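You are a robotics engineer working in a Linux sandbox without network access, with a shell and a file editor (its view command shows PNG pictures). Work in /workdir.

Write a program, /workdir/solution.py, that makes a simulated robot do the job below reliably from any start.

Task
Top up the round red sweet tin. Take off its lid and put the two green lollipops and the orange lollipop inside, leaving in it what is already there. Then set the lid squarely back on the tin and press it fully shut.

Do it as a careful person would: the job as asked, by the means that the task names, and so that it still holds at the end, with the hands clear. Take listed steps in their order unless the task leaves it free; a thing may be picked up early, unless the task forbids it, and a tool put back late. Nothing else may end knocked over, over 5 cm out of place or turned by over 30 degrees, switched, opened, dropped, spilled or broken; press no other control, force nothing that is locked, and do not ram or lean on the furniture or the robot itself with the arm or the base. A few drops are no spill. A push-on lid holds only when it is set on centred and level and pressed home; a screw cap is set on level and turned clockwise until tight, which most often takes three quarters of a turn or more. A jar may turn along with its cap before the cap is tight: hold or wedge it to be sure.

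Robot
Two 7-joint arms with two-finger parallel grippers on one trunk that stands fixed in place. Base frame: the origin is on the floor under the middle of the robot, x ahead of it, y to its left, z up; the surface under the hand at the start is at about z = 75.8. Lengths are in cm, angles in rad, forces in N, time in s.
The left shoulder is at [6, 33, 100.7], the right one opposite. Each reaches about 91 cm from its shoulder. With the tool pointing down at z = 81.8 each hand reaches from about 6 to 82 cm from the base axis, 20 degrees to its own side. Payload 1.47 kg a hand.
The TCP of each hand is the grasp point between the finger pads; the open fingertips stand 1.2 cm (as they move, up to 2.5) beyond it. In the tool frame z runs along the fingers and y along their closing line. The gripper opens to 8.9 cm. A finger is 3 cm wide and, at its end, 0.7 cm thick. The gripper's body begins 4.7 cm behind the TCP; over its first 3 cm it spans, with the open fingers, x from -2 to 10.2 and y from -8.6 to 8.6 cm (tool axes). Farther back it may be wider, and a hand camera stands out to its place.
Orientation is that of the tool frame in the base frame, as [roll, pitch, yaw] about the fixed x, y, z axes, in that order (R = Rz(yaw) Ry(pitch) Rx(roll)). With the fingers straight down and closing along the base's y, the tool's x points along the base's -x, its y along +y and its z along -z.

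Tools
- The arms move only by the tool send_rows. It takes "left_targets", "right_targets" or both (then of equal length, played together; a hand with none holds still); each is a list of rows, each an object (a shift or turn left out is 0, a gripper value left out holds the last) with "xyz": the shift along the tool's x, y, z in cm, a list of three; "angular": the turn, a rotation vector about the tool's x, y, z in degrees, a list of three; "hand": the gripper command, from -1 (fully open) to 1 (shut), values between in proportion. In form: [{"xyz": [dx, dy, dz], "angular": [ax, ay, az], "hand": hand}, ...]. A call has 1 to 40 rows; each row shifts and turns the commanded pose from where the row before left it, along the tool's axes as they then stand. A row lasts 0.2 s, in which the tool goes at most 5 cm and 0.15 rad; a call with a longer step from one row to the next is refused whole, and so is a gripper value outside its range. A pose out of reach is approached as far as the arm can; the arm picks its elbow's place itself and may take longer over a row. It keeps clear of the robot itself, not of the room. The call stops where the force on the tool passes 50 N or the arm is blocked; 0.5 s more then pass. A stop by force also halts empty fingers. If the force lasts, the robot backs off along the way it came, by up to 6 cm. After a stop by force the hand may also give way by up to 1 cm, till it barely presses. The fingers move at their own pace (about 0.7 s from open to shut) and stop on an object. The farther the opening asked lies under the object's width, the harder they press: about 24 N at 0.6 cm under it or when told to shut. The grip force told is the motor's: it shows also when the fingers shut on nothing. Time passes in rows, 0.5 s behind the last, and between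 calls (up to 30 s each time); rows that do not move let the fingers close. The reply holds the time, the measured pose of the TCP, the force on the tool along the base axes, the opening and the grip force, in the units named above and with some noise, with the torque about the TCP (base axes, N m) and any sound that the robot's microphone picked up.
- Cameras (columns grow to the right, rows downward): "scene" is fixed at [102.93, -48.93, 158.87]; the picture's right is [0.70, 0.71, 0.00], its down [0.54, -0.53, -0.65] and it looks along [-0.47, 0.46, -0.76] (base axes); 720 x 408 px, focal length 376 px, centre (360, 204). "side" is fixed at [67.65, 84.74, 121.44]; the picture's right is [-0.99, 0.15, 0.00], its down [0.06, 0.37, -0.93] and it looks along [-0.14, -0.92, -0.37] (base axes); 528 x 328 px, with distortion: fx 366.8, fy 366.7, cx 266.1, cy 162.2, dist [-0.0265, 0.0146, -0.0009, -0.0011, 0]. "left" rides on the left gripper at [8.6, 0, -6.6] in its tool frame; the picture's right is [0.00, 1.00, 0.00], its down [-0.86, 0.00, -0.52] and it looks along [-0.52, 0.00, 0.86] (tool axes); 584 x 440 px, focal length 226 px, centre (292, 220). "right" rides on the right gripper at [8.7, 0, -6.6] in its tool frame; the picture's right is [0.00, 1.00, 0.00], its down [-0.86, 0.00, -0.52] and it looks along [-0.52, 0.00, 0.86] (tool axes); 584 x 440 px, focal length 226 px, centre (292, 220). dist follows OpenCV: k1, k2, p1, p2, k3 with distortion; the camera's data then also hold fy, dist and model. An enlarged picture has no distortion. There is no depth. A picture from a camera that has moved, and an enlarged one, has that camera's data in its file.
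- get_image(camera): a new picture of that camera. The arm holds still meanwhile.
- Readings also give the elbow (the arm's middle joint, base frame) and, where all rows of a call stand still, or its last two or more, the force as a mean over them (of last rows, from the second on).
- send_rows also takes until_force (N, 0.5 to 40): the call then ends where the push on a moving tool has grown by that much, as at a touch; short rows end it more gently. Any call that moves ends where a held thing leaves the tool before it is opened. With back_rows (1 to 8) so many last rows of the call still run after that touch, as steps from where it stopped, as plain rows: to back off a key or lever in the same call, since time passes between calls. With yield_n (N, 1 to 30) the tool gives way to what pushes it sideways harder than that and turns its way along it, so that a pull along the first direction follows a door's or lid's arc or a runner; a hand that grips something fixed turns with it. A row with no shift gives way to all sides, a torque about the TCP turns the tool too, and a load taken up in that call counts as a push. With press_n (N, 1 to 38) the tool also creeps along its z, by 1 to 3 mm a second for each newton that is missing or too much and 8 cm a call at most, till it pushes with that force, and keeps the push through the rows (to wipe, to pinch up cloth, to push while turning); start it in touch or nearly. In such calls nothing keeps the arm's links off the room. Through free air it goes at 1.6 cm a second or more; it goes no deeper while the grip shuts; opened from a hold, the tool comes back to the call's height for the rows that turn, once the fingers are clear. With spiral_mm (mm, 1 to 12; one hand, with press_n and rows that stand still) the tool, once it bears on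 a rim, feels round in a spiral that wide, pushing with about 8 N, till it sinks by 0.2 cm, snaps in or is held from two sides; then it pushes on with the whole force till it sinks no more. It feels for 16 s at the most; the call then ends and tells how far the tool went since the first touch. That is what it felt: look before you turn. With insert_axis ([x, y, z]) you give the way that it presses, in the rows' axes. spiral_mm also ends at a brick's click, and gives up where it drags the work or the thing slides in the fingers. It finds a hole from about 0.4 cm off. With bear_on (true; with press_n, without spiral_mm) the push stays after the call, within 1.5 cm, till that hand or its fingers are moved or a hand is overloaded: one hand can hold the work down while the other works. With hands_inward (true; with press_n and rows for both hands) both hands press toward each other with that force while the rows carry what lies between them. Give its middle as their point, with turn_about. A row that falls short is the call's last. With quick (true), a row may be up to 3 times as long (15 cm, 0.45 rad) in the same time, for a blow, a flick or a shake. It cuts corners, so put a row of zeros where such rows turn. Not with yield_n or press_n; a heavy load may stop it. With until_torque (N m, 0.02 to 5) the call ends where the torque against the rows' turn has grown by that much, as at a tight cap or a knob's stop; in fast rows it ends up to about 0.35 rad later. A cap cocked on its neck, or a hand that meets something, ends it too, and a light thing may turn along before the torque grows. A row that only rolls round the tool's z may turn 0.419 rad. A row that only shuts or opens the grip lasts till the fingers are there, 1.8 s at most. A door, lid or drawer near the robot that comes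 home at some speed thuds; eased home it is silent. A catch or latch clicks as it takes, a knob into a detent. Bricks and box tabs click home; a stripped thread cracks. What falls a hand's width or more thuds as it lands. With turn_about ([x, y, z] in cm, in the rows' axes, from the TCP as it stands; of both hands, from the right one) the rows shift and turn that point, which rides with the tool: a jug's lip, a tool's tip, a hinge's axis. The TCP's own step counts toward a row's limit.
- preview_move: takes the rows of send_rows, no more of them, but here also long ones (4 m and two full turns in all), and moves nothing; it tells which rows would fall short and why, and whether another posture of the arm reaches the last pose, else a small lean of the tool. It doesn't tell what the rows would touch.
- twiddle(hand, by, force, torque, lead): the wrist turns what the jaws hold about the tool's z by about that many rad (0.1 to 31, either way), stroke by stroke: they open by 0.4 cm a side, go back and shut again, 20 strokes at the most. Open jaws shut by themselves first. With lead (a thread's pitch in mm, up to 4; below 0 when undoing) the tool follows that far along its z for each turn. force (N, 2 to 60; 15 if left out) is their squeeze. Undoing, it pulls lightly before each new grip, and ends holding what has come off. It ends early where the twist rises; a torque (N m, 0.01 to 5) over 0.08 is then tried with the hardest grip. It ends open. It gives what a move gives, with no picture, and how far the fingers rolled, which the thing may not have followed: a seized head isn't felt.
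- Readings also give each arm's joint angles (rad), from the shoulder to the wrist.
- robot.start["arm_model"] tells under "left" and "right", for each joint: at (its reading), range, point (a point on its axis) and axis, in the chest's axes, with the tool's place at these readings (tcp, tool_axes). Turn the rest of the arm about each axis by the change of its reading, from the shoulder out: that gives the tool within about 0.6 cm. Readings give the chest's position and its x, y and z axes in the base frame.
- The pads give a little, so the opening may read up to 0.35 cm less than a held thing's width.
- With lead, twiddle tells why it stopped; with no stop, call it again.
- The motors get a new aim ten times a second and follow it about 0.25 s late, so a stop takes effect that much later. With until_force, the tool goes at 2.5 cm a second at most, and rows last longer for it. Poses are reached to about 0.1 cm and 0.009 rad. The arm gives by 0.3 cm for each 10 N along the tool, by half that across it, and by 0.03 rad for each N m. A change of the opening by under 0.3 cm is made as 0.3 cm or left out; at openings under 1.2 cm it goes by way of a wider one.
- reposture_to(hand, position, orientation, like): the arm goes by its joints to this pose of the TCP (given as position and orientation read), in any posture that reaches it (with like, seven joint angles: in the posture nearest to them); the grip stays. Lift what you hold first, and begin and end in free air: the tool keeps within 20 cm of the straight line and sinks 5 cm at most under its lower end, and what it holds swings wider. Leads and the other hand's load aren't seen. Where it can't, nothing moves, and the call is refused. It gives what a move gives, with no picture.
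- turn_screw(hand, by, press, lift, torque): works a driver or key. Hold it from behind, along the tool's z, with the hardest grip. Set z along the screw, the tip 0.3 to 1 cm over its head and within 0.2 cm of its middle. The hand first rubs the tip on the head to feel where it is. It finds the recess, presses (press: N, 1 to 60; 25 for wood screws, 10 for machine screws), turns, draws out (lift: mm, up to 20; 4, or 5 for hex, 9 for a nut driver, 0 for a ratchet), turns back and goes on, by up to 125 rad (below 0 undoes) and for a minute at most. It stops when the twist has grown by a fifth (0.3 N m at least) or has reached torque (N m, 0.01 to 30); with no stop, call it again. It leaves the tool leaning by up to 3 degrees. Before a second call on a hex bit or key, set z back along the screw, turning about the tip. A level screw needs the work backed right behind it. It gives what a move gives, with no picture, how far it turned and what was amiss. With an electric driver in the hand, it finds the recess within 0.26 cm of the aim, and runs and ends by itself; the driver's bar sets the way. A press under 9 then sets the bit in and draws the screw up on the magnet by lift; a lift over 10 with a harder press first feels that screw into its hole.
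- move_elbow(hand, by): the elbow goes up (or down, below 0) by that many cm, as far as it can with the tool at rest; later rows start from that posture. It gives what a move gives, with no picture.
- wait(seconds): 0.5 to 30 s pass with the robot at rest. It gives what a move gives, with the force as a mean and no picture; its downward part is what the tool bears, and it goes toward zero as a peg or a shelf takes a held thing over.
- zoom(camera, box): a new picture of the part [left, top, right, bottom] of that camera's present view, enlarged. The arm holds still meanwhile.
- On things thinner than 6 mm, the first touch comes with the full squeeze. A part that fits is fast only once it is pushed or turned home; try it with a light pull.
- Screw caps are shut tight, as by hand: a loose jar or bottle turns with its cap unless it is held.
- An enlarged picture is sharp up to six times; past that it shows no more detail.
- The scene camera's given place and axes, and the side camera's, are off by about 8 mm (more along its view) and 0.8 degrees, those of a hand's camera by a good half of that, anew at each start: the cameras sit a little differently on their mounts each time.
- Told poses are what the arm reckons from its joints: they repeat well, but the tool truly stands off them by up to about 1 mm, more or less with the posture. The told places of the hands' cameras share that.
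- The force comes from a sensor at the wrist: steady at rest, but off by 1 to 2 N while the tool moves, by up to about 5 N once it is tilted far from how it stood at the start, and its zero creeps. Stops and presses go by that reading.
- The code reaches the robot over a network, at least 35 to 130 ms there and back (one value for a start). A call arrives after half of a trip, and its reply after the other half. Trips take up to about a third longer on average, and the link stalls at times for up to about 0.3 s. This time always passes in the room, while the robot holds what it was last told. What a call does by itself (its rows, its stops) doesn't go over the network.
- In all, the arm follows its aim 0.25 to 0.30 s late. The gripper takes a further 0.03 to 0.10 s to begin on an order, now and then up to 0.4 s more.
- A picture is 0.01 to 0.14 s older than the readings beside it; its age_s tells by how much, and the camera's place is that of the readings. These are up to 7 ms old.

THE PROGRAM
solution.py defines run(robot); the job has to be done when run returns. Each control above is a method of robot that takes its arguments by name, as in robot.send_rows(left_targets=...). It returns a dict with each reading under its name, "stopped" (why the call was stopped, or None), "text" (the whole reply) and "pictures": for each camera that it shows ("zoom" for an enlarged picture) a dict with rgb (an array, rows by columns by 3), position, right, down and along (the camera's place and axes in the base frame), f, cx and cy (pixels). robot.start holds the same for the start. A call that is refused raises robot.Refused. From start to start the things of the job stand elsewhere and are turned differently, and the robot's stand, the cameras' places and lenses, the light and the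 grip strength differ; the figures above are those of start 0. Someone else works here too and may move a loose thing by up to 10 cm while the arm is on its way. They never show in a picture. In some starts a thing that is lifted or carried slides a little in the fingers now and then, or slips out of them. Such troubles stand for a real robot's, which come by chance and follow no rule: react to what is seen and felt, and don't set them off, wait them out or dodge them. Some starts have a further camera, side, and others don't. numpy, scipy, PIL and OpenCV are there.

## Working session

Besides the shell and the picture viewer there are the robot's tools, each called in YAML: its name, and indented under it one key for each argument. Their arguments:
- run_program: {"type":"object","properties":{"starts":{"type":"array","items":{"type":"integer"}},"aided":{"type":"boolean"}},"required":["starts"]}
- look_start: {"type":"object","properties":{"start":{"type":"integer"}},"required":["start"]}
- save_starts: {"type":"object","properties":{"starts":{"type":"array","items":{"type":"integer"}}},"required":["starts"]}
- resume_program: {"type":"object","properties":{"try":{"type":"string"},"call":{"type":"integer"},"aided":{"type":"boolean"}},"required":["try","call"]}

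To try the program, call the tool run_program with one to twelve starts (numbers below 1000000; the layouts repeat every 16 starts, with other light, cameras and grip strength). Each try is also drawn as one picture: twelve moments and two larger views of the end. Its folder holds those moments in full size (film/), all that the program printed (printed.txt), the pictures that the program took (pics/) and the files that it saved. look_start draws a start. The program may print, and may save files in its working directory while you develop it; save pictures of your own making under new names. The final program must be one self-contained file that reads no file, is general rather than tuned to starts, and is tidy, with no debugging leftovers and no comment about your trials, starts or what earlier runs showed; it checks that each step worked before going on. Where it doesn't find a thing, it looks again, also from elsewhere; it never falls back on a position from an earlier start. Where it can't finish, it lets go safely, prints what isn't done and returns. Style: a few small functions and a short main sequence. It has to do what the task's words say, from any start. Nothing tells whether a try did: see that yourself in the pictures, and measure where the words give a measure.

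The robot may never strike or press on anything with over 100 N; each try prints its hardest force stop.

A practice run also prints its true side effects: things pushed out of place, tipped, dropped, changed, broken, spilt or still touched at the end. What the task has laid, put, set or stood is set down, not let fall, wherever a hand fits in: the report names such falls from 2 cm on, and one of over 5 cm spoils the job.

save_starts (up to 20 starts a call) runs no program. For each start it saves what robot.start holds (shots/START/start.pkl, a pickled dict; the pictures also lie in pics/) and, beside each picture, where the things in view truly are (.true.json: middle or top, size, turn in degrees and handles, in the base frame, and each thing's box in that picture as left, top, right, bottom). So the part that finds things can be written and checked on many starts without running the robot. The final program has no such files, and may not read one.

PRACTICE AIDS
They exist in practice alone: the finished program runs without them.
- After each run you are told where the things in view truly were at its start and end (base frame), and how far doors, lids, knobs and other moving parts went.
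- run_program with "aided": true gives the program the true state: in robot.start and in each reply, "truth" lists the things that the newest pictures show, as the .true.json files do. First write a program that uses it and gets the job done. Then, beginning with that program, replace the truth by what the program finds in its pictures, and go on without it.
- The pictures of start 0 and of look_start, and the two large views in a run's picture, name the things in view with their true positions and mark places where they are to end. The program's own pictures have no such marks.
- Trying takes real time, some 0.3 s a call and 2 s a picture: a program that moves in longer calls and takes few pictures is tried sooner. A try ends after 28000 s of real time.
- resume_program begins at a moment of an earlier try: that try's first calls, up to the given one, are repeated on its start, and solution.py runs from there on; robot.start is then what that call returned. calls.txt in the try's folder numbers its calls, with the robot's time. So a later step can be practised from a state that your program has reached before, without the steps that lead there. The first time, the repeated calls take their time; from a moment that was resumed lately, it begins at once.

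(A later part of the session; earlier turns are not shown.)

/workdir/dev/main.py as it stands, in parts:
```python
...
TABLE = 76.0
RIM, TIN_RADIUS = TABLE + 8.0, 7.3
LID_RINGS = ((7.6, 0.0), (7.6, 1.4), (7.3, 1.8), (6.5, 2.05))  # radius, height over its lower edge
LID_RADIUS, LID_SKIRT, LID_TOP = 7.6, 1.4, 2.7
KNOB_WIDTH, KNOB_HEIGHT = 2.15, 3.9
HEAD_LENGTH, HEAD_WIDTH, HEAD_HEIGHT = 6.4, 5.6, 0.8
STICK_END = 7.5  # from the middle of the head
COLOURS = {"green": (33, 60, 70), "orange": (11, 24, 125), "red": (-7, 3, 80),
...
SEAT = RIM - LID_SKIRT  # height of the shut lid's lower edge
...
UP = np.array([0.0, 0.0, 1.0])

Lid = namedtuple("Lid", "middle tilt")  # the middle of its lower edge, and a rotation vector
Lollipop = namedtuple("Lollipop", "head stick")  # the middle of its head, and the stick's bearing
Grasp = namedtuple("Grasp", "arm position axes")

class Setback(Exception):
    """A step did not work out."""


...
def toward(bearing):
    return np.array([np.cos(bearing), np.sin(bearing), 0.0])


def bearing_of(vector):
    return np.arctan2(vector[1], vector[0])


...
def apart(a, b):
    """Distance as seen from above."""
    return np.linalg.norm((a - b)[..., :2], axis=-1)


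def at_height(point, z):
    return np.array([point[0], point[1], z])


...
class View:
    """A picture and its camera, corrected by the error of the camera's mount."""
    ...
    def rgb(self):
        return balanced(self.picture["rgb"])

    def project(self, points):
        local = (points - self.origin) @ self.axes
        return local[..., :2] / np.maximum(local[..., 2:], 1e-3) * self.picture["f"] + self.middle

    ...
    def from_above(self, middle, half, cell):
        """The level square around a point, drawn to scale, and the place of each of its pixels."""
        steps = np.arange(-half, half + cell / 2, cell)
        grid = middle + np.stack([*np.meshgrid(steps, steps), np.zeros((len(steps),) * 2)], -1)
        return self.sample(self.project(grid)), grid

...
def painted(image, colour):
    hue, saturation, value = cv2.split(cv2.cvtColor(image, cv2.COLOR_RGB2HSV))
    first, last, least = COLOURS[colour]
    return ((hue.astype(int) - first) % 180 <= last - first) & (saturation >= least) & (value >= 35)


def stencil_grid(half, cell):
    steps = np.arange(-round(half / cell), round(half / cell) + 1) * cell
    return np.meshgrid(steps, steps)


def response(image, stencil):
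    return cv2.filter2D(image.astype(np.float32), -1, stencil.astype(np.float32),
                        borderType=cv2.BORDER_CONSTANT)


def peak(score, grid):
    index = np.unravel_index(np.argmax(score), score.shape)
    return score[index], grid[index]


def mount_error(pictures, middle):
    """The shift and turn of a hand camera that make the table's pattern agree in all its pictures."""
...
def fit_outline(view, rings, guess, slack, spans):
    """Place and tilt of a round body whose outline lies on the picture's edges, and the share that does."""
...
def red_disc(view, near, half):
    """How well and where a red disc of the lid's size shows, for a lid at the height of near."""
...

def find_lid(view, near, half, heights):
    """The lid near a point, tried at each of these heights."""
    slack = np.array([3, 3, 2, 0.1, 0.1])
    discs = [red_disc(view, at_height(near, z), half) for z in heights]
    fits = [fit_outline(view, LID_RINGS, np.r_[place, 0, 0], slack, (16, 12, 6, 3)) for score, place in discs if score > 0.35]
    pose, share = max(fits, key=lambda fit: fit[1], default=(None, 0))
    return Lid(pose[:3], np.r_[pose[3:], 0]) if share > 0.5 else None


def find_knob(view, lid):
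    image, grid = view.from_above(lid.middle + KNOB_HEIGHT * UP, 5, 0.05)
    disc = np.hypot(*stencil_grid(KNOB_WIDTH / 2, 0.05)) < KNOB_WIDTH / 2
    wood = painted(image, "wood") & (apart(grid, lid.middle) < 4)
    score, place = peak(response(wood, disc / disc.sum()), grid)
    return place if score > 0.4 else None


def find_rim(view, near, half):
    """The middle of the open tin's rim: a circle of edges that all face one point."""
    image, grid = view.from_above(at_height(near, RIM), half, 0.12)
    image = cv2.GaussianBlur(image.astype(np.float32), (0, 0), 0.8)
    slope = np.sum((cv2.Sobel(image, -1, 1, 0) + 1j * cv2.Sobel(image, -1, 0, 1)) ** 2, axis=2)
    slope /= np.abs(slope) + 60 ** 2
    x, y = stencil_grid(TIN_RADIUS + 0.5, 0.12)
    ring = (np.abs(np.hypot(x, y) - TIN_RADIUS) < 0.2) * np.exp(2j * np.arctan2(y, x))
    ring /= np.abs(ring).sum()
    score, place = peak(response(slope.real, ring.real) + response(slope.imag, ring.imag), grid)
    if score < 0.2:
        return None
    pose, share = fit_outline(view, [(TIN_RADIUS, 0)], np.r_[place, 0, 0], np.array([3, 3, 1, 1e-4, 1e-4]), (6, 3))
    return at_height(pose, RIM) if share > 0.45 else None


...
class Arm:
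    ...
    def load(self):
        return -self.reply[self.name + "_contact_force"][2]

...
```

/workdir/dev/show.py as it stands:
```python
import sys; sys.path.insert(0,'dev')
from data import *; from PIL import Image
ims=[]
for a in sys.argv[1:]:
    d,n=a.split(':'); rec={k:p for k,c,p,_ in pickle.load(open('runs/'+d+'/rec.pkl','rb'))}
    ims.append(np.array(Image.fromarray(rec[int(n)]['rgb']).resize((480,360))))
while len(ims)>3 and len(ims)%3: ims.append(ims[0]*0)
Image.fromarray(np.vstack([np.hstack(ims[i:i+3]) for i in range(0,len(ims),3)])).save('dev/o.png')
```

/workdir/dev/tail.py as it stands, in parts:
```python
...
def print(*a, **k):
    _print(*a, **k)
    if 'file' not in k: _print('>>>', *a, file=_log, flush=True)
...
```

```bash
cd /workdir; cat > dev/show2.py <<'EOF'
import sys,pickle,numpy as np
from PIL import Image
ims=[]
for d in sys.argv[1:]:
    rec={k:p for k,c,p,_ in pickle.load(open('runs/'+d+'/rec.pkl','rb'))}
    ims.append(np.vstack([np.array(Image.fromarray(rec[n]['rgb']).resize((400,300))) for n in (-1,-2)]))
while len(ims)>3 and len(ims)%3: ims.append(ims[0]*0)
Image.fromarray(np.vstack([np.hstack(ims[i:i+3]) for i in range(0,len(ims),3)])).save('dev/o.png')
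EOF
python3 dev/show2.py 022_start20966 022_start21927 022_start23208 022_start24809 022_start26410 022_start28331; cp dev/o.png dev/o1.png; python3 dev/show2.py 022_start11920 022_start12881 022_start13842 022_start14483 022_start15124 022_start16085; for s in 20966 21927 28331; do grep -A22 inject runs/022_start$s/log.txt | cut -c1-150 | head -26; done
```

```text
inject drop at [-0.04, 1.44, 7.31] dist 1.4
31 grip<_g l [53.12, 11.56, 91.34] Fz -0.2 w 3.12  
32 _g<hold_lid_over l [53.12, 11.58, 91.32] Fz -0.1 w 3.12  
33 grip<_g l [53.12, 11.57, 91.32] Fz 0.0 w 0.0  
>>> Setback: injected: the held thing left the tool
34 grip<let_go l [53.12, 11.58, 91.32] Fz 0.0 w 1.2  
35 _g<travel l [47.67, 12.78, 94.38] Fz -0.3 w 1.2  
36 pic left look_down_on<look_for_lid
   = find_lid ([52.92, 11.19, 84.22], [-0.02, -0.26, 0.0])
   = find_knob [53.27, 12.59, 88.12]
   = patches ([35.8, 19.2, 76.4], [79.8, 34.8, 76.4], [41.8, 19.6, 76.4], [85.8, 34.0, 76.4])
   = patches ([53.0, -24.4, 76.4])
   = lid_spot [53.12, 32.1, 76.0]
37 _g<travel l [53.36, 12.57, 91.61] Fz -0.2 w 1.2  
38 grip<lift_lid l [53.35, 12.58, 91.57] Fz -0.1 w 4.49  
39 pic left lift_lid<move_lid_aside
   = find_lid None
>>> Setback: the lid is no longer where it was seen
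40 grip<let_go l [53.35, 12.58, 91.57] Fz 0.0 w 5.69  
41 _g<travel l [47.41, 13.77, 94.52] Fz 0.2 w 5.69  
42 pic left look_down_on<look_for_lid
   = find_lid ([52.85, 11.36, 84.09], [-0.05, -0.19, 0.0])
   = find_knob [53.2, 12.61, 87.99]
   = patches ([35.8, 19.2, 76.4], [79.8, 34.8, 76.4], [41.8, 19.6, 76.4], [85.8, 34.0, 76.4])
   = patches ([53.0, -24.4, 76.4])
   = lid_spot [53.12, 32.1, 76.0]
inject drop at [-0.54, 2.98, 7.39] dist 3.0
31 grip<_g l [57.59, 7.88, 91.36] Fz 0.0 w 3.09  
32 _g<hold_lid_over l [57.59, 7.88, 91.35] Fz 0.1 w 3.09  
33 grip<_g l [57.59, 7.88, 91.36] Fz 0.0 w 0.0  
>>> Setback: injected: the held thing left the tool
34 grip<let_go l [57.59, 7.88, 91.36] Fz 0.0 w 1.2  
35 _g<travel l [52.82, 8.01, 94.46] Fz -0.3 w 1.2  
36 pic left look_down_on<look_for_lid
   = find_lid ([56.22, 14.67, 79.32], [-0.55, -0.15, 0.0])
   = find_knob [55.37, 16.62, 83.22]
37 _g<travel l [50.64, 16.66, 94.49] Fz 0.2 w 1.2  
38 pic left look_down_on<look_for_lid
   = find_lid ([56.39, 12.94, 80.37], [0.51, 0.19, 0.0])
   = find_knob [55.54, 16.24, 84.27]
   = patches ([43.4, 16.0, 76.4], [73.4, 27.2, 76.4], [73.0, 33.2, 76.4])
   = patches ([45.4, -22.0, 76.4])
   = lid_spot [53.88, 29.56, 76.0]
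39 _g<travel l [55.52, 16.32, 91.53] Fz 0.2 w 1.2  
40 grip<lift_lid l [55.52, 16.32, 91.53] Fz 0.1 w 4.47  
41 pic left lift_lid<move_lid_aside
   = find_lid None
>>> Setback: the lid is no longer where it was seen
42 grip<let_go l [55.52, 16.32, 91.53] Fz 0.1 w 5.67  
43 _g<travel l [50.75, 15.09, 94.51] Fz 0.1 w 5.67  
44 pic left look_down_on<look_for_lid
   = find_lid ([56.0, 14.19, 80.48], [-0.65, -0.15, 0.0])
inject drop at [-6.38, 11.26, 7.41] dist 12.9
31 grip<_g r [56.54, 11.31, 91.33] Fz -0.3 w 3.08  
32 _g<hold_lid_over r [56.54, 11.31, 91.32] Fz -0.3 w 3.08  
33 grip<_g r [56.55, 11.3, 91.32] Fz -0.4 w 0.0  
>>> Setback: injected: the held thing left the tool
34 grip<let_go r [56.54, 11.3, 91.32] Fz -0.4 w 1.2  
35 _g<travel r [57.59, -3.16, 94.46] Fz -0.1 w 1.2  
36 pic right look_down_on<look_for_lid
   = find_lid ([56.77, 10.63, 80.04], [-0.5, -0.29, 0.0])
   = find_knob [56.02, 11.93, 83.94]
37 _g<travel r [52.28, 6.74, 94.61] Fz -0.2 w 1.2  
38 pic right look_down_on<look_for_lid
   = find_lid ([57.48, 9.53, 80.01], [0.42, 0.3, 0.0])
   = find_knob [55.88, 12.23, 83.91]
39 _g<travel r [42.06, -33.9, 106.05] Fz -0.3 w 1.2  
   = patches ([47.0, 0.8, 76.4], [68.2, 33.2, 76.4])
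   = patches ([57.8, -39.2, 76.4])
   = lid_spot [54.38, 23.53, 76.0]
40 _g<travel l [55.9, 12.28, 91.48] Fz 0.2 w 8.88  
41 grip<lift_lid l [55.91, 12.29, 91.49] Fz 0.3 w 4.53  
42 pic left lift_lid<move_lid_aside
   = find_lid None
>>> Setback: the lid is no longer where it was seen
43 grip<let_go l [55.91, 12.3, 91.49] Fz 0.3 w 5.73  
44 _g<travel l [52.0, 11.97, 94.51] Fz 0.0 w 5.73  
45 pic left look_down_on<look_for_lid
```

View /workdir/dev/o1.png

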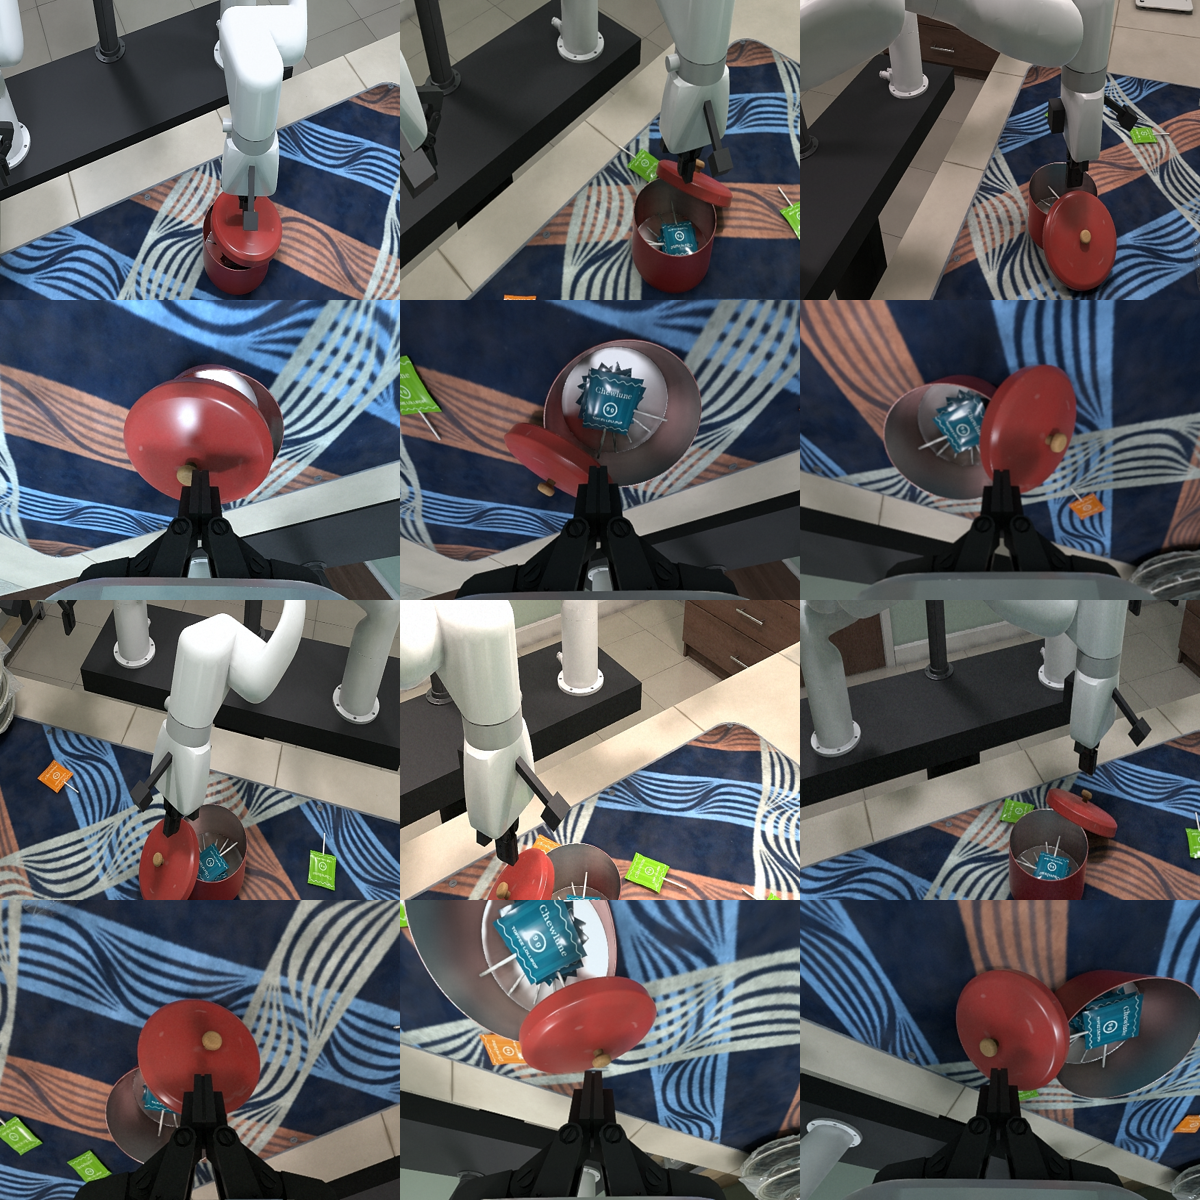

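View /workdir/dev/o.png

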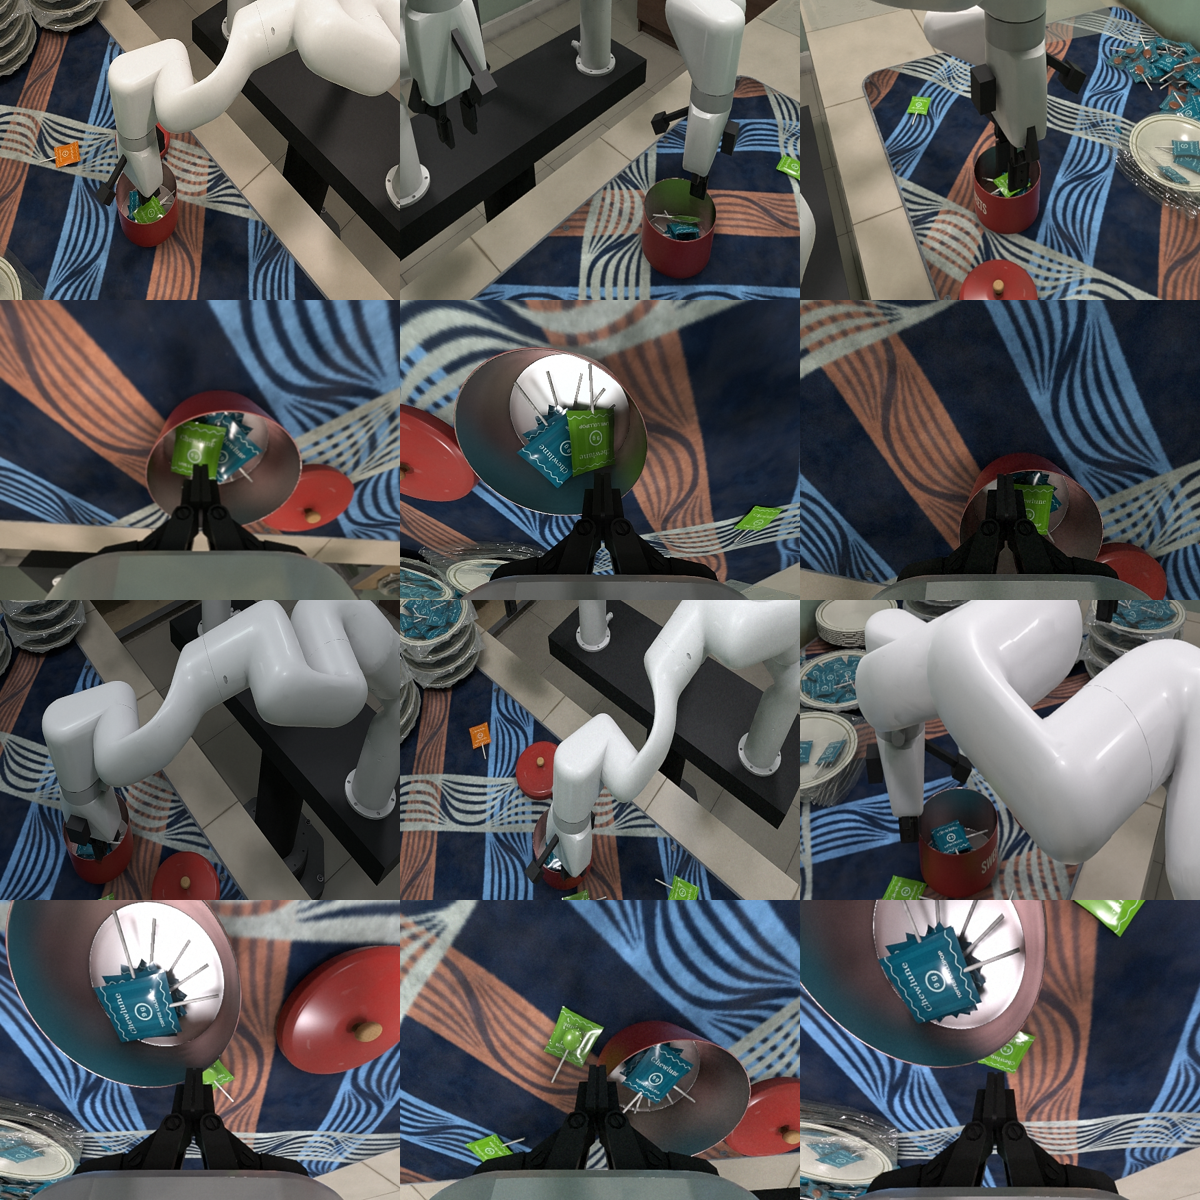

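```bash
cd /workdir; cat dev/data.py | head -40; cat dev/r1.py; grep -A40 inject runs/022_start15124/log.txt | cut -c1-150 | grep -v travel | head -5; grep -n -B28 -A25 "did not get down onto" runs/022_start15124/log.txt | cut -c1-150
```

```text
import pickle, numpy as np, sys, glob, re, os
sys.path.insert(0,'dev')
import main_v1 as m1
def load(d):
    """yield (picture, mount, camera, purpose, results) of a logged run"""
    rec={n:(c,p) for n,c,p,_ in pickle.load(open(d+'/rec.pkl','rb'))}
    if not os.path.exists(d+'/mount.pkl'):
        M={c:m1.mount_error([p for n,(cc,p) in sorted(rec.items()) if cc==c][:3],np.array([55,22*s,76.])) for c,s in (('left',1),('right',-1))}
        M['scene']=np.zeros(6); pickle.dump(M,open(d+'/mount.pkl','wb'))
    M=pickle.load(open(d+'/mount.pkl','rb')); out=[]; cur=None
    for l in open(d+'/log.txt'):
        g=re.match(r'(\d+) pic (\w+) (.*)',l)
        if g: c,p=rec[int(g[1])]; cur=dict(n=int(g[1]),pic=p,mount=M[c],cam=c,why=g[3],res={}); out.append(cur)
        elif l.startswith('   = find') and cur is not None:
            _,name,val=l.split(None,2); cur['res'][name]=eval(val)
        elif re.match(r'\d+ ',l): cur=None
    return out
"""replay lid/knob/rim/lollipop finding on recorded pictures, optionally with artificial cast, exposure and blur"""
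import sys; sys.path.insert(0,'dev')
from data import *; import cv2, main as m
rng=np.random.default_rng(1); hard=len(sys.argv)>2
fo=m.fit_outline; shares=[]
def fo2(*a):
    r=fo(*a); shares.append(r[1]); return r
m.fit_outline=fo2
E={}; 
for d in sorted(glob.glob('runs/'+sys.argv[1]+'_*')):
    R=load(d)[:60]; seen=set()
    for r in R:
        res=r['res']; p=r['pic']
        if 'start41' in d and '015' in d and 'look_for_lid' in r['why']:
            if r['n']>24: continue
            res={'find_lid':([58,5,82.5],[0,0,0]),'find_knob':[58,5,86.4]}
        if not any(res.values()): continue
        if hard:
            g=np.exp(rng.uniform(-0.12,0.12,3)+rng.uniform(-0.35,0.3)); x=cv2.GaussianBlur(p['rgb']*g,(0,0),rng.uniform(0.3,1.3))+rng.normal(0,rng.uniform(0,5),p['rgb'].shape)
            p=dict(p,rgb=np.clip(x,0,255).astype(np.uint8))
        v=m.View(p,r['mount']); tag=(d[5:],r['n']); off=np.r_[rng.uniform(-2,2,2),0]
        def note(k,err,extra=0): E.setdefault(k,[]).append((err,extra,tag))
        if res.get('find_lid'):
            c=np.array(res['find_lid'][0]); shares.clear(); look='look_for' in r['why']
            lid=m.find_lid(v,c+off,22 if look else 12,(76,79,82.6) if look else [c[2]+rng.uniform(-.5,.5)])
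            note('lid look' if look else 'lid near',9 if lid is None else m.apart(lid.middle,c),max(shares,default=0))
            if lid is not None: note('lid z',abs(lid.middle[2]-c[2])); note('tilt look' if look else 'tilt near',np.linalg.norm(lid.tilt-(0 if look else np.array(res['find_lid'][1]))))
            if res.get('find_knob') and lid is not None:
                k=m.find_knob(v,lid); note('knob',9 if k is None else m.apart(k,np.array(res['find_knob'])))
        if res.get('find_rim'):
            c=np.array(res['find_rim']); shares.clear(); k=m.find_rim(v,c+off,20); note('rim '+r['why'][-5:],9 if k is None else m.apart(k,c),max(shares,default=0))
        if res.get('find_lollipop') and 'look_for_lol' in r['why']:
            c=np.array(res['find_lollipop'][0]); px=v.from_above(c,2,0.2)[0].reshape(-1,3); col='green' if np.median(px[:,1])>np.median(px[:,0]) else 'orange'
            k=m.find_lollipop(v,col,c+off,9); note(col,9 if k is None else m.apart(k.head,c)); 
            if k is not None: note('stick',abs(m.wrapped(k.stick-res['find_lollipop'][1])))
for k,L in E.items():
    e=np.array([x[0] for x in L]); w=sorted(L,key=lambda x:-x[0])[:2]
    print('%-9s'%k,len(L),'err',np.percentile(e,[50,90,99,100]).round(2),'share',np.percentile([x[1] for x in L],[0,2,50]).round(2),[x[2] for x in w])
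inject drop at [4.78, 6.37, 3.41] dist 8.0
56 grip<_g l [67.76, 11.48, 87.41] Fz 0.2 w 6.6  
57 _g<hold_over_tin l [67.76, 11.48, 87.41] Fz -0.1 w 6.6  
58 grip<_g l [67.76, 11.48, 87.41] Fz 0.0 w 0.0  
>>> Setback: injected: the held thing left the tool
190-   = inhand along -3.52 across -0.01
191-135 lower<lay_in_tin l [61.44, 4.83, 86.66] Fz 0.1 w 5.59  
192-136 lower<lay_in_tin l [61.45, 4.79, 86.01] Fz 0.8 w 5.59 TOUCH 
193-137 rise<travel l [61.39, 4.84, 91.52] Fz -0.3 w 5.59  
194-138 _g<travel l [57.51, 7.71, 93.42] Fz 0.1 w 5.59  
195-139 pic left look_down_on<look_into_tin
196-   = find_rim [62.94, 5.1, 84.0]
197-140 _g<lay_in_tin l [61.52, 4.87, 88.58] Fz 0.0 w 5.59  
198-141 pic left held_lollipop<held_lollipop
199-   = find_lollipop ([64.9, 5.38, 86.82], -3.03)
200-   = inhand along -3.43 across -0.12
201-142 lower<lay_in_tin l [61.52, 4.89, 86.6] Fz -0.2 w 5.59  
202-143 lower<lay_in_tin l [61.49, 4.95, 85.95] Fz 0.7 w 5.59 TOUCH 
203-144 rise<travel l [61.46, 4.92, 91.55] Fz -0.4 w 5.59  
204-145 _g<travel l [57.52, 7.7, 93.42] Fz -0.2 w 5.59  
205-146 pic left look_down_on<look_into_tin
206-   = find_rim [62.92, 5.11, 84.0]
207-147 _g<lay_in_tin l [61.52, 4.89, 88.5] Fz -0.4 w 5.59  
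208-148 pic left held_lollipop<held_lollipop
209-   = find_lollipop ([64.91, 5.29, 86.74], -3.04)
210-   = inhand along -3.42 across -0.05
211-149 lower<lay_in_tin l [61.6, 4.87, 86.7] Fz 0.0 w 5.59  
212-150 lower<lay_in_tin l [61.59, 4.85, 85.98] Fz 0.7 w 5.59 TOUCH 
213-151 rise<travel l [61.49, 4.87, 91.5] Fz -0.2 w 5.59  
214-152 _g<travel l [57.57, 7.69, 93.4] Fz 0.0 w 5.59  
215-153 pic left look_down_on<look_into_tin
216-   = find_rim [62.94, 5.08, 84.0]
217-154 _g<lay_in_tin l [61.51, 4.96, 88.56] Fz -0.4 w 5.59  
218:>>> Setback: the lollipop did not get down onto the pile
219-155 let_go l [61.5, 4.97, 85.94] Fz 0.6 w 5.59 TOUCH 
220-156 grip<let_go l [61.5, 4.97, 85.93] Fz -0.1 w 6.81  
221-157 rise<let_go l [61.51, 4.93, 91.57] Fz -0.5 w 6.81  
222-   = patches ([76.6, 26.4, 76.4], [50.2, 33.6, 76.4])
223-158 grip<look_for_lollipop l [61.51, 4.9, 91.57] Fz -0.2 w 8.88  
224-159 _g<travel l [57.29, 25.0, 92.39] Fz -0.1 w 8.88  
225-160 pic left look_down_on<look_for_lollipop
226-   = find_lollipop None
227-161 grip<look_for_lollipop l [57.31, 25.01, 92.49] Fz -0.2 w 8.88  
228-162 _g<travel l [70.73, 26.93, 92.48] Fz 0.6 w 8.88  
229-163 pic left look_down_on<look_for_lollipop
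230-   = find_lollipop None
231-164 grip<look_for_lollipop l [70.66, 26.97, 92.49] Fz -0.1 w 8.88  
232-165 _g<travel l [44.05, 33.48, 92.35] Fz 0.0 w 8.88  
233-166 pic left look_down_on<look_for_lollipop
234-   = find_lollipop None
235-167 _g<travel l [42.22, 34.07, 106.08] Fz -0.5 w 8.88  
236-168 _g<travel r [46.06, -21.93, 99.97] Fz 0.0 w 8.88  
237-169 pic right sweep<survey
238-170 _g<travel r [63.94, -23.97, 105.2] Fz 0.4 w 8.88  
239-171 pic right sweep<survey
240-172 _g<travel r [53.9, -19.97, 99.91] Fz -0.2 w 8.88  
241-173 pic right sweep<survey
242-174 _g<travel r [42.05, -34.04, 106.04] Fz 0.1 w 8.88  
243-175 _g<travel l [45.95, 21.93, 99.96] Fz -0.2 w 8.88  
```

```bash
cd /workdir; cat > dev/t_lean.py <<'EOF'
import sys,pickle,re,ast,time; sys.path.insert(0,'dev')
import numpy as np, main as M
from main import *
cases={20966:((53,10),None),21927:((58,5.1),(56.4,15.6,82.4)),23208:((63,-5),(68.6,-13.8,82.4)),24809:((57.9,5),(63.6,-3.7,82.4)),26410:((63,-5.1),(57.8,-14,82.5)),28331:((63,0),(56.4,11.5,82.1))}
for s,(tin,tr) in cases.items():
    d='runs/022_start%d'%s; L=open(d+'/log.txt').read().splitlines()
    mounts=[np.array(ast.literal_eval(l.split('mount_error ')[1])) for l in L if '= mount_error' in l]
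    rec=pickle.load(open(d+'/rec.pkl','rb'))
    k=[i for i,r in enumerate(rec) if r[0]==-2][0]
    pics=[r[2] for r in rec[:6]]
    mt={'right':mount_error(pics[:3],np.array([55,-22,TABLE])),'left':mount_error(pics[3:],np.array([55,22,TABLE]))}
    tin=np.array([*tin,RIM]); print(s,tr)
    for n,cam,p,_ in rec[k+1:k+5]:
        v=View(p,mt[cam]); out=[]; t=time.time()
        for (dd,z,th),b in product(((1.2,83.8,.22),(9.2,80.7,.66),(13.5,79.5,.45)),np.radians(np.arange(0,360,30))):
            g=np.r_[at_height(tin,z)+dd*toward(b),(th*toward(b+np.pi/2))[:2]]
            pose,share=fit_outline(v,LID_RINGS,g,np.array([3,3,2,.1,.1]),(16,12,6,3))
            ax=Rotation.from_rotvec([*pose[3:],0]).apply(UP)
            out.append((share,pose,pose[:3]+2.2*ax,dd,np.degrees(b)))
        out.sort(key=lambda o:-o[0])
        print('  ',n,cam,'%.1fs'%(time.time()-t),' | '.join('%.2f %s %s (%g,%d)'%(o[0],np.round(o[2],1),np.round(o[1][3:],2),o[3],o[4]) for o in out[:2]))
EOF
python3 dev/t_lean.py
```

```text
20966 None
   36 left 1.7s 0.72 [52.3 11.2 86.3] [-0.02 -0.27] (1.2,90) | 0.70 [52.3 11.2 86.3] [-0.01 -0.26] (1.2,119)
   39 left 1.7s 0.84 [53.1 12.5 85.7] [-0.19 -0.01] (1.2,90) | 0.81 [53.1 12.5 85.7] [-0.2  -0.01] (1.2,119)
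   42 left 1.8s 0.76 [54.1 10.9 86.2] [0.09 0.24] (1.2,59) | 0.73 [52.4 11.5 86.3] [-0.07 -0.19] (1.2,119)
   45 left 1.7s 0.84 [53.1 12.5 85.7] [-0.2  -0.01] (1.2,119) | 0.81 [44.1  9.8 83.6] [ 0.11 -0.81] (9.2,180)
21927 (56.4, 15.6, 82.4)
   36 left 1.7s 0.68 [58.3  6.3 85.1] [-0.24  0.15] (1.2,90) | 0.62 [58.6  5.4 84.4] [-0.02  0.15] (1.2,59)
   38 left 1.9s 0.63 [56.9 15.7 84.1] [-0.78 -0.04] (9.2,90) | 0.53 [52.2 -3.6 82.7] [ 0.59 -0.4 ] (9.2,239)
   41 left 2.0s 0.68 [43.  -4.3 77.7] [ 0.42 -0.55] (13.5,210) | 0.51 [57.6 15.9 83.5] [-0.77 -0.05] (9.2,90)
   44 left 2.0s 0.63 [56.6 15.6 83.9] [-0.75 -0.08] (9.2,90) | 0.44 [52.2 -3.7 82.8] [ 0.55 -0.38] (9.2,239)
23208 (68.6, -13.8, 82.4)
   36 right 1.7s 0.90 [ 68.7 -13.8  82.3] [0.55 0.37] (9.2,300) | 0.59 [61.9 -5.4 85.6] [-0.06 -0.31] (1.2,239)
   38 right 1.9s 0.78 [66.9  0.6 84.2] [-0.62  0.31] (9.2,59) | 0.70 [64.4  0.4 81.6] [-0.2  -0.08] (1.2,119)
   40 right 1.6s 0.73 [62.8 -3.9 83.7] [-0.09  0.06] (1.2,59) | 0.70 [62.8 -4.  83.6] [-0.07  0.07] (1.2,210)
   42 right 1.9s 0.54 [ 67.5 -14.2  84.5] [0.51 0.42] (9.2,300) | 0.53 [ 62.5 -15.7  84. ] [ 0.64 -0.12] (9.2,270)
24809 (63.6, -3.7, 82.4)
   36 left 1.7s 0.69 [59.1  4.2 85. ] [0.08 0.35] (1.2,210) | 0.66 [63.2 -3.6 82.2] [0.57 0.44] (9.2,300)
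   38 left 1.4s 0.94 [63.3 -3.5 82.4] [0.58 0.41] (9.2,300) | 0.64 [58.2  4.9 83.7] [0.06 0.1 ] (1.2,210)
   42 right 1.8s 0.84 [46.7 11.7 79.6] [-0.28 -0.6 ] (9.2,150) | 0.81 [63.2 -3.5 82.5] [0.59 0.41] (9.2,300)
   45 right 1.6s 0.96 [63.4 -3.6 82.4] [0.58 0.41] (9.2,300) | 0.62 [57.3  3.6 85.9] [-0.01 -0.19] (1.2,270)
26410 (57.8, -14, 82.5)
   36 right 1.7s 0.74 [62.5 -4.4 84.5] [-0.2  -0.09] (1.2,180) | 0.73 [ 57.7 -14.1  82.2] [ 0.57 -0.34] (9.2,239)
   38 right 1.8s 0.80 [ 57.8 -14.1  82.3] [ 0.59 -0.34] (9.2,239) | 0.58 [53.7  0.8 81.8] [-0.39 -0.61] (9.2,150)
   41 right 2.0s 0.88 [ 57.7 -14.   82.4] [ 0.58 -0.34] (9.2,239) | 0.54 [53.4 -6.7 83.6] [ 0.04 -0.79] (9.2,180)
   44 right 1.8s 0.79 [ 57.8 -14.   82.3] [ 0.58 -0.35] (9.2,239) | 0.59 [53.7 -0.  83.7] [-0.5  -0.62] (9.2,150)
28331 (56.4, 11.5, 82.1)
   36 right 1.7s 0.92 [56.2 11.7 81.9] [-0.5  -0.29] (13.5,119) | 0.76 [62.7  0.1 84. ] [-0.05 -0.06] (1.2,150)
   38 right 1.6s 0.92 [56.2 11.6 81.9] [-0.51 -0.29] (13.5,119) | 0.61 [72.9 -5.6 81.8] [0.35 0.58] (9.2,330)
   42 left 1.9s 0.89 [56.2 11.6 81.8] [-0.51 -0.29] (13.5,119) | 0.59 [49.2  1.2 82.2] [ 0.17 -0.67] (13.5,180)
   45 left 1.8s 0.89 [56.3 11.6 81.8] [-0.51 -0.29] (13.5,119) | 0.47 [50.6 -6.8 82.6] [ 0.42 -0.44] (13.5,210)
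```

```bash
cd /workdir; python3 - <<'EOF'
s=open('dev/main.py').read()
def rep(a,b,n=1):
    global s
    assert s.count(a)==n,(a,s.count(a)); s=s.replace(a,b)
rep('''KNOB_WIDTH, KNOB_HEIGHT = 2.15, 3.9
''','''KNOB_WIDTH, KNOB_HEIGHT = 2.15, 3.9
LEANS = ((2.5, 11.3, 0.2), (11.8, 7.8, 0.66), (15.0, 7.0, 0.45))  # a lid askew on the tin: knob's offset, height; tilt
''')
rep('''Lid = namedtuple("Lid", "middle tilt")  # the middle of its lower edge, and a rotation vector
''','')
rep('''class Setback(Exception):
''','''class Lid(namedtuple("Lid", "middle tilt")):
    """The middle of the lid's lower edge, and its tilt as a rotation vector."""

    @property
    def axis(self):
        return Rotation.from_rotvec(self.tilt).apply(UP)

    @property
    def knob(self):
        return self.middle + KNOB_HEIGHT * self.axis


class Setback(Exception):
''')
a=s.index('def find_lid(view'); b=s.index('def find_rim(')
s=s[:a]+'''def find_knob(view, near, half):
    """The knob near a point and at its height: a wooden disc with red around it."""
    image, grid = view.from_above(near, half + 2, 0.07)
    distance = np.hypot(*stencil_grid(KNOB_WIDTH, 0.07))
    disc, around = distance < KNOB_WIDTH / 2, (distance > 0.7 * KNOB_WIDTH) & (distance < KNOB_WIDTH)
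    score = response(painted(image, "wood"), disc / disc.sum())
    score *= 0.3 + 0.7 * response(painted(image, "red"), around / around.sum())
    score, place = peak(score * (apart(grid, near) < half), grid)
    return place if score > 0.3 else None


def level_lids(view, near, half, heights):
    """Guesses at a level lid near a point, one for each of these heights."""
    discs = [red_disc(view, at_height(near, z), half) for z in heights]
    return [Lid(place, np.zeros(3)) for score, place in discs if score > 0.35]


def leaning_lids(view, tin):
    """Guesses at a lid that lies askew on the tin or leans against it."""
    guesses = []
    for offset, height, tilt in LEANS:
        knob = find_knob(view, at_height(tin, TABLE + height), offset + 4)
        if knob is not None:
            lid = Lid(knob, tilt * toward(bearing_of(knob - tin) + np.pi / 2))
            guesses.append(lid._replace(middle=knob - KNOB_HEIGHT * lid.axis))
    return guesses


def fit_lids(view, guesses):
    """The lids that these guesses lead to, each with the share of its outline that the picture shows."""
    slack = np.array([3, 3, 2, 0.1, 0.1])
    fits = [fit_outline(view, LID_RINGS, np.r_[lid.middle, lid.tilt[:2]], slack, (16, 12, 6, 3)) for lid in guesses]
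    return [(Lid(pose[:3], np.r_[pose[3:], 0]), share) for pose, share in fits if share > 0.5]


def find_resting_lid(view, guesses):
    """The lid that agrees best with the outline and the knob in the picture, centred on the knob."""
    found = []
    for lid, share in fit_lids(view, guesses):
        knob = find_knob(view, lid.knob, 4)
        if knob is not None:
            found.append((share - 0.2 * apart(knob, lid.knob), lid, knob))
    return max(found, key=lambda hit: hit[0], default=(0, None, None))


'''+s[b:]
open('dev/main3.py','w').write(s)
EOF
cat > dev/t_lean.py <<'EOF'
import sys,pickle,re,ast,time; sys.path.insert(0,'dev')
import numpy as np
from main3 import *
from data import load
cases={20966:((53,10),(53.1,12.5,85.7)),21927:((58,5.1),(56.4,15.6,82.4)),23208:((63,-5),(68.6,-13.8,82.4)),24809:((57.9,5),(63.6,-3.7,82.4)),26410:((63,-5.1),(57.8,-14,82.5)),28331:((63,0),(56.4,11.5,82.1))}
for s,(tin,tr) in cases.items():
    d='runs/022_start%d'%s; tin=np.array([*tin,RIM]); print(s,tr)
    for r in [r for r in load(d) if r['n']>33][:5]:
        v=View(r['pic'],r['mount']); t=time.time()
        G=level_lids(v,np.array(tr),22,(TABLE,TABLE+3,SEAT)); H=leaning_lids(v,tin)
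        sc,lid,k=find_resting_lid(v,G+H)
        print('  ',r['n'],r['cam'],r['why'][:9],len(G),len(H),'%.1fs'%(time.time()-t),'%.2f'%sc,lid and (np.round(lid.middle+2.2*lid.axis-tr,1).tolist(),np.round(lid.tilt[:2],2).tolist(),np.round(k-lid.knob,1)[:2].tolist()))
EOF
python3 dev/t_lean.py;  python3 dev/show.py 022_start21927:36 022_start21927:38 022_start21927:41 022_start23208:38 022_start23208:42 022_start20966:36
```

```text
20966 (53.1, 12.5, 85.7)
   36 left look_down 3 3 0.4s 0.35 ([0.3, 0.2, -1.5], [-0.95, 0.03], [-0.3, -0.7])
   39 left lift_lid< 3 3 0.4s 0.78 ([0.1, -0.1, 0.0], [-0.19, -0.01], [0.2, -0.1])
   42 left look_down 3 3 0.4s 0.43 ([-0.7, -1.1, 0.6], [-0.04, -0.2], [1.1, 1.1])
   45 left lift_lid< 3 3 0.4s 0.80 ([0.0, -0.0, 0.0], [-0.2, -0.01], [0.2, -0.1])
   51 left look_down 3 3 0.4s 0.43 ([-0.7, -1.0, 0.6], [-0.04, -0.2], [1.1, 1.1])
21927 (56.4, 15.6, 82.4)
   36 left look_down 3 2 0.4s 0.74 ([-0.8, -0.2, 0.1], [-0.65, -0.15], [0.2, -0.3])
   38 left look_down 3 2 0.3s 0.91 ([-0.7, -0.2, -0.1], [-0.65, -0.15], [0.0, -0.1])
   41 left lift_lid< 3 2 0.3s 0.85 ([-0.8, -0.2, -0.1], [-0.65, -0.15], [0.2, -0.2])
   44 left look_down 3 2 0.3s 0.88 ([-0.7, -0.1, -0.1], [-0.65, -0.15], [0.0, -0.2])
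   47 left lift_lid< 3 2 0.3s 0.84 ([-0.7, -0.2, -0.1], [-0.65, -0.16], [0.0, -0.1])
23208 (68.6, -13.8, 82.4)
   36 right look_down 3 2 0.3s 0.86 ([0.0, 0.1, -0.2], [0.55, 0.37], [-0.1, 0.2])
   38 right sweep<sur 3 2 0.4s 0.43 ([-0.2, -0.4, 1.0], [0.45, 0.32], [-0.8, -0.2])
   40 right sweep<sur 3 2 0.4s 0.39 ([0.8, -1.3, 2.7], [0.42, 0.62], [-1.2, 0.5])
   42 right sweep<sur 3 2 0.4s 0.41 ([-1.3, 0.3, 0.4], [0.56, 0.15], [1.1, 0.1])
   45 left sweep<sur 0 0 0.1s 0.00 None
24809 (63.6, -3.7, 82.4)
   36 left look_down 3 2 0.5s 0.45 ([-0.4, 0.3, -0.3], [0.53, 0.48], [-0.1, -0.3])
   38 left look_down 3 2 0.3s 0.90 ([-0.4, 0.1, -0.0], [0.58, 0.41], [-0.1, 0.2])
   42 right lift_lid< 3 2 0.4s 0.80 ([-0.3, 0.2, 0.1], [0.59, 0.41], [0.0, 0.2])
   45 right look_down 3 2 0.3s 0.90 ([-0.2, 0.1, -0.0], [0.58, 0.41], [-0.1, 0.2])
   48 right lift_lid< 3 2 0.3s 0.77 ([-0.4, 0.2, 0.1], [0.58, 0.41], [0.0, 0.2])
26410 (57.8, -14, 82.5)
   36 right look_down 3 2 0.3s 0.66 ([-0.1, -0.1, -0.3], [0.57, -0.34], [0.1, 0.2])
   38 right look_down 3 2 0.3s 0.76 ([-0.0, -0.0, -0.2], [0.58, -0.34], [0.1, 0.2])
   41 right lift_lid< 3 3 0.4s 0.84 ([-0.1, -0.0, -0.2], [0.58, -0.34], [0.2, 0.2])
   44 right look_down 3 2 0.3s 0.79 ([-0.0, -0.0, -0.2], [0.58, -0.34], [0.1, 0.2])
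   47 right lift_lid< 3 3 0.4s 0.80 ([-0.1, -0.0, -0.1], [0.58, -0.34], [0.2, 0.2])
28331 (56.4, 11.5, 82.1)
   36 right look_down 3 2 0.3s 0.88 ([-0.2, 0.2, -0.2], [-0.5, -0.29], [0.1, -0.2])
   38 right look_down 3 2 0.3s 0.88 ([-0.2, 0.0, -0.2], [-0.51, -0.29], [0.1, -0.1])
   42 left lift_lid< 3 2 0.3s 0.83 ([-0.2, 0.1, -0.2], [-0.5, -0.29], [0.2, -0.2])
   45 left look_down 3 2 0.3s 0.86 ([-0.1, 0.1, -0.3], [-0.51, -0.29], [0.1, -0.1])
   48 left lift_lid< 3 2 0.3s 0.82 ([-0.1, 0.1, -0.2], [-0.51, -0.29], [0.2, -0.2])
```

View /workdir/dev/o.png

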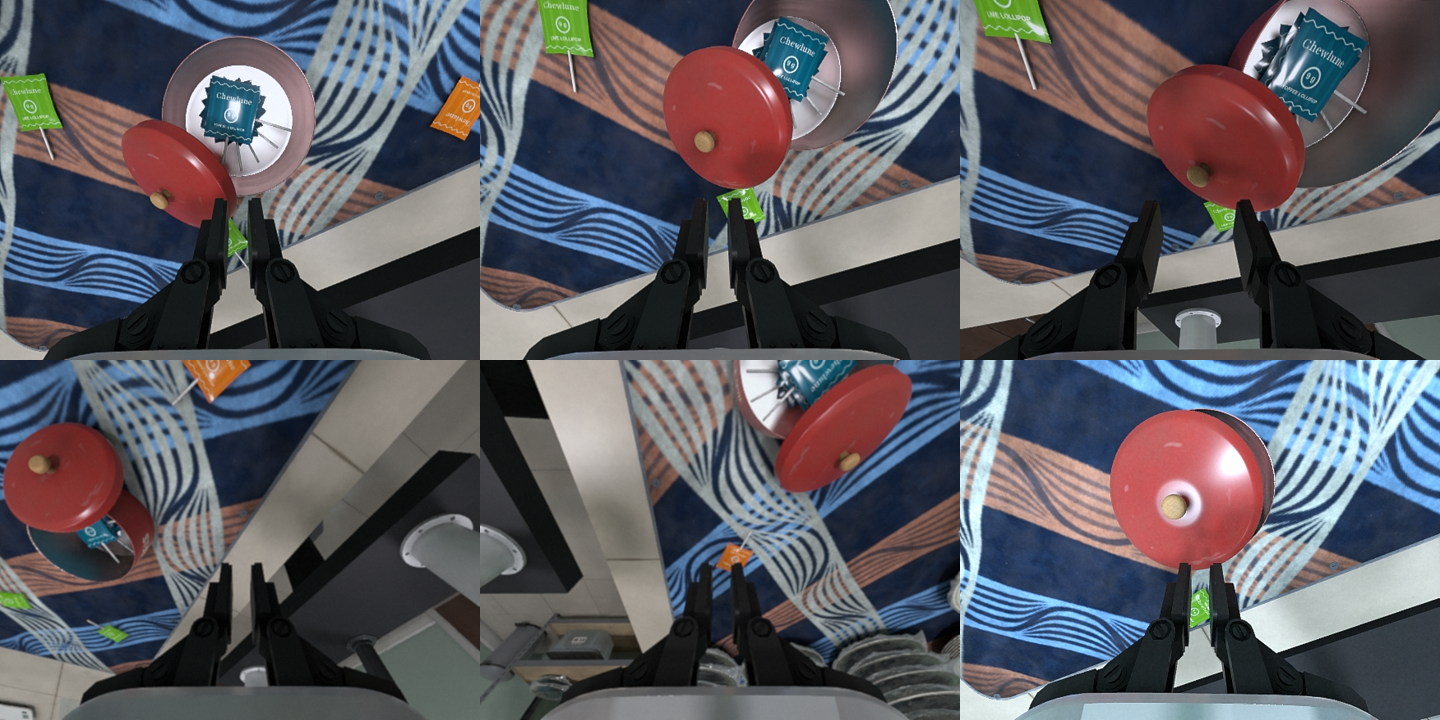

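```bash
cd /workdir; sed -i 's/score \*= 0.3 + 0.7 \* response/score *= 0.55 + 0.45 * response/' dev/main3.py; cat > dev/t2.py <<'EOF'
import sys; sys.path.insert(0,'dev')
import numpy as np
from main3 import *
from data import load
from PIL import Image
tin=np.array([53.1,10.1,RIM]); ims=[]
circle=np.array([toward(t) for t in np.linspace(0,2*np.pi,90)])
for r in [r for r in load('runs/022_start20966') if r['n'] in (36,42)]:
    v=View(r['pic'],r['mount']); H=leaning_lids(v,tin)
    for g in H[:1]:
        im=v.rgb.copy()
        for spans,col in (((),(255,255,0)),((16,12,6,3),(0,255,0)),((10,6,3),(0,0,255))):
            pose,sh=fit_outline(v,LID_RINGS,np.r_[g.middle,g.tilt[:2]],np.array([3,3,2,.1,.1]),spans)
            print(r['n'],spans,pose.round(2),sh,g.knob.round(1))
            for h in (0,1.4):
                for p in v.project(Rotation.from_rotvec([*pose[3:],0]).apply(7.6*circle+h*UP)+pose[:3]): cv2.circle(im,tuple(p.round().astype(int).tolist()),1,col,-1)
        ims.append(cv2.resize(im[20:300,140:420],None,fx=2,fy=2))
Image.fromarray(np.hstack(ims)).save('dev/o.png')
EOF
python3 dev/t2.py
```

```text
36 () [ 5.323e+01  1.203e+01  8.348e+01 -2.000e-01  1.000e-02] 0.5222222222222223 [53.3 12.8 87.3]
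36 (16, 12, 6, 3) [ 5.294e+01  1.117e+01  8.426e+01 -1.000e-02 -2.700e-01] 0.7 [53.3 12.8 87.3]
36 (10, 6, 3) [53.3  12.06 83.62 -0.19 -0.  ] 0.8111111111111111 [53.3 12.8 87.3]
42 () [ 5.323e+01  1.196e+01  8.348e+01 -2.000e-01  1.000e-02] 0.8333333333333334 [53.3 12.7 87.3]
42 (16, 12, 6, 3) [ 5.288e+01  1.133e+01  8.412e+01 -4.000e-02 -2.000e-01] 0.7222222222222222 [53.3 12.7 87.3]
42 (10, 6, 3) [ 5.324e+01  1.201e+01  8.349e+01 -1.900e-01 -1.000e-02] 0.8444444444444444 [53.3 12.7 87.3]
```

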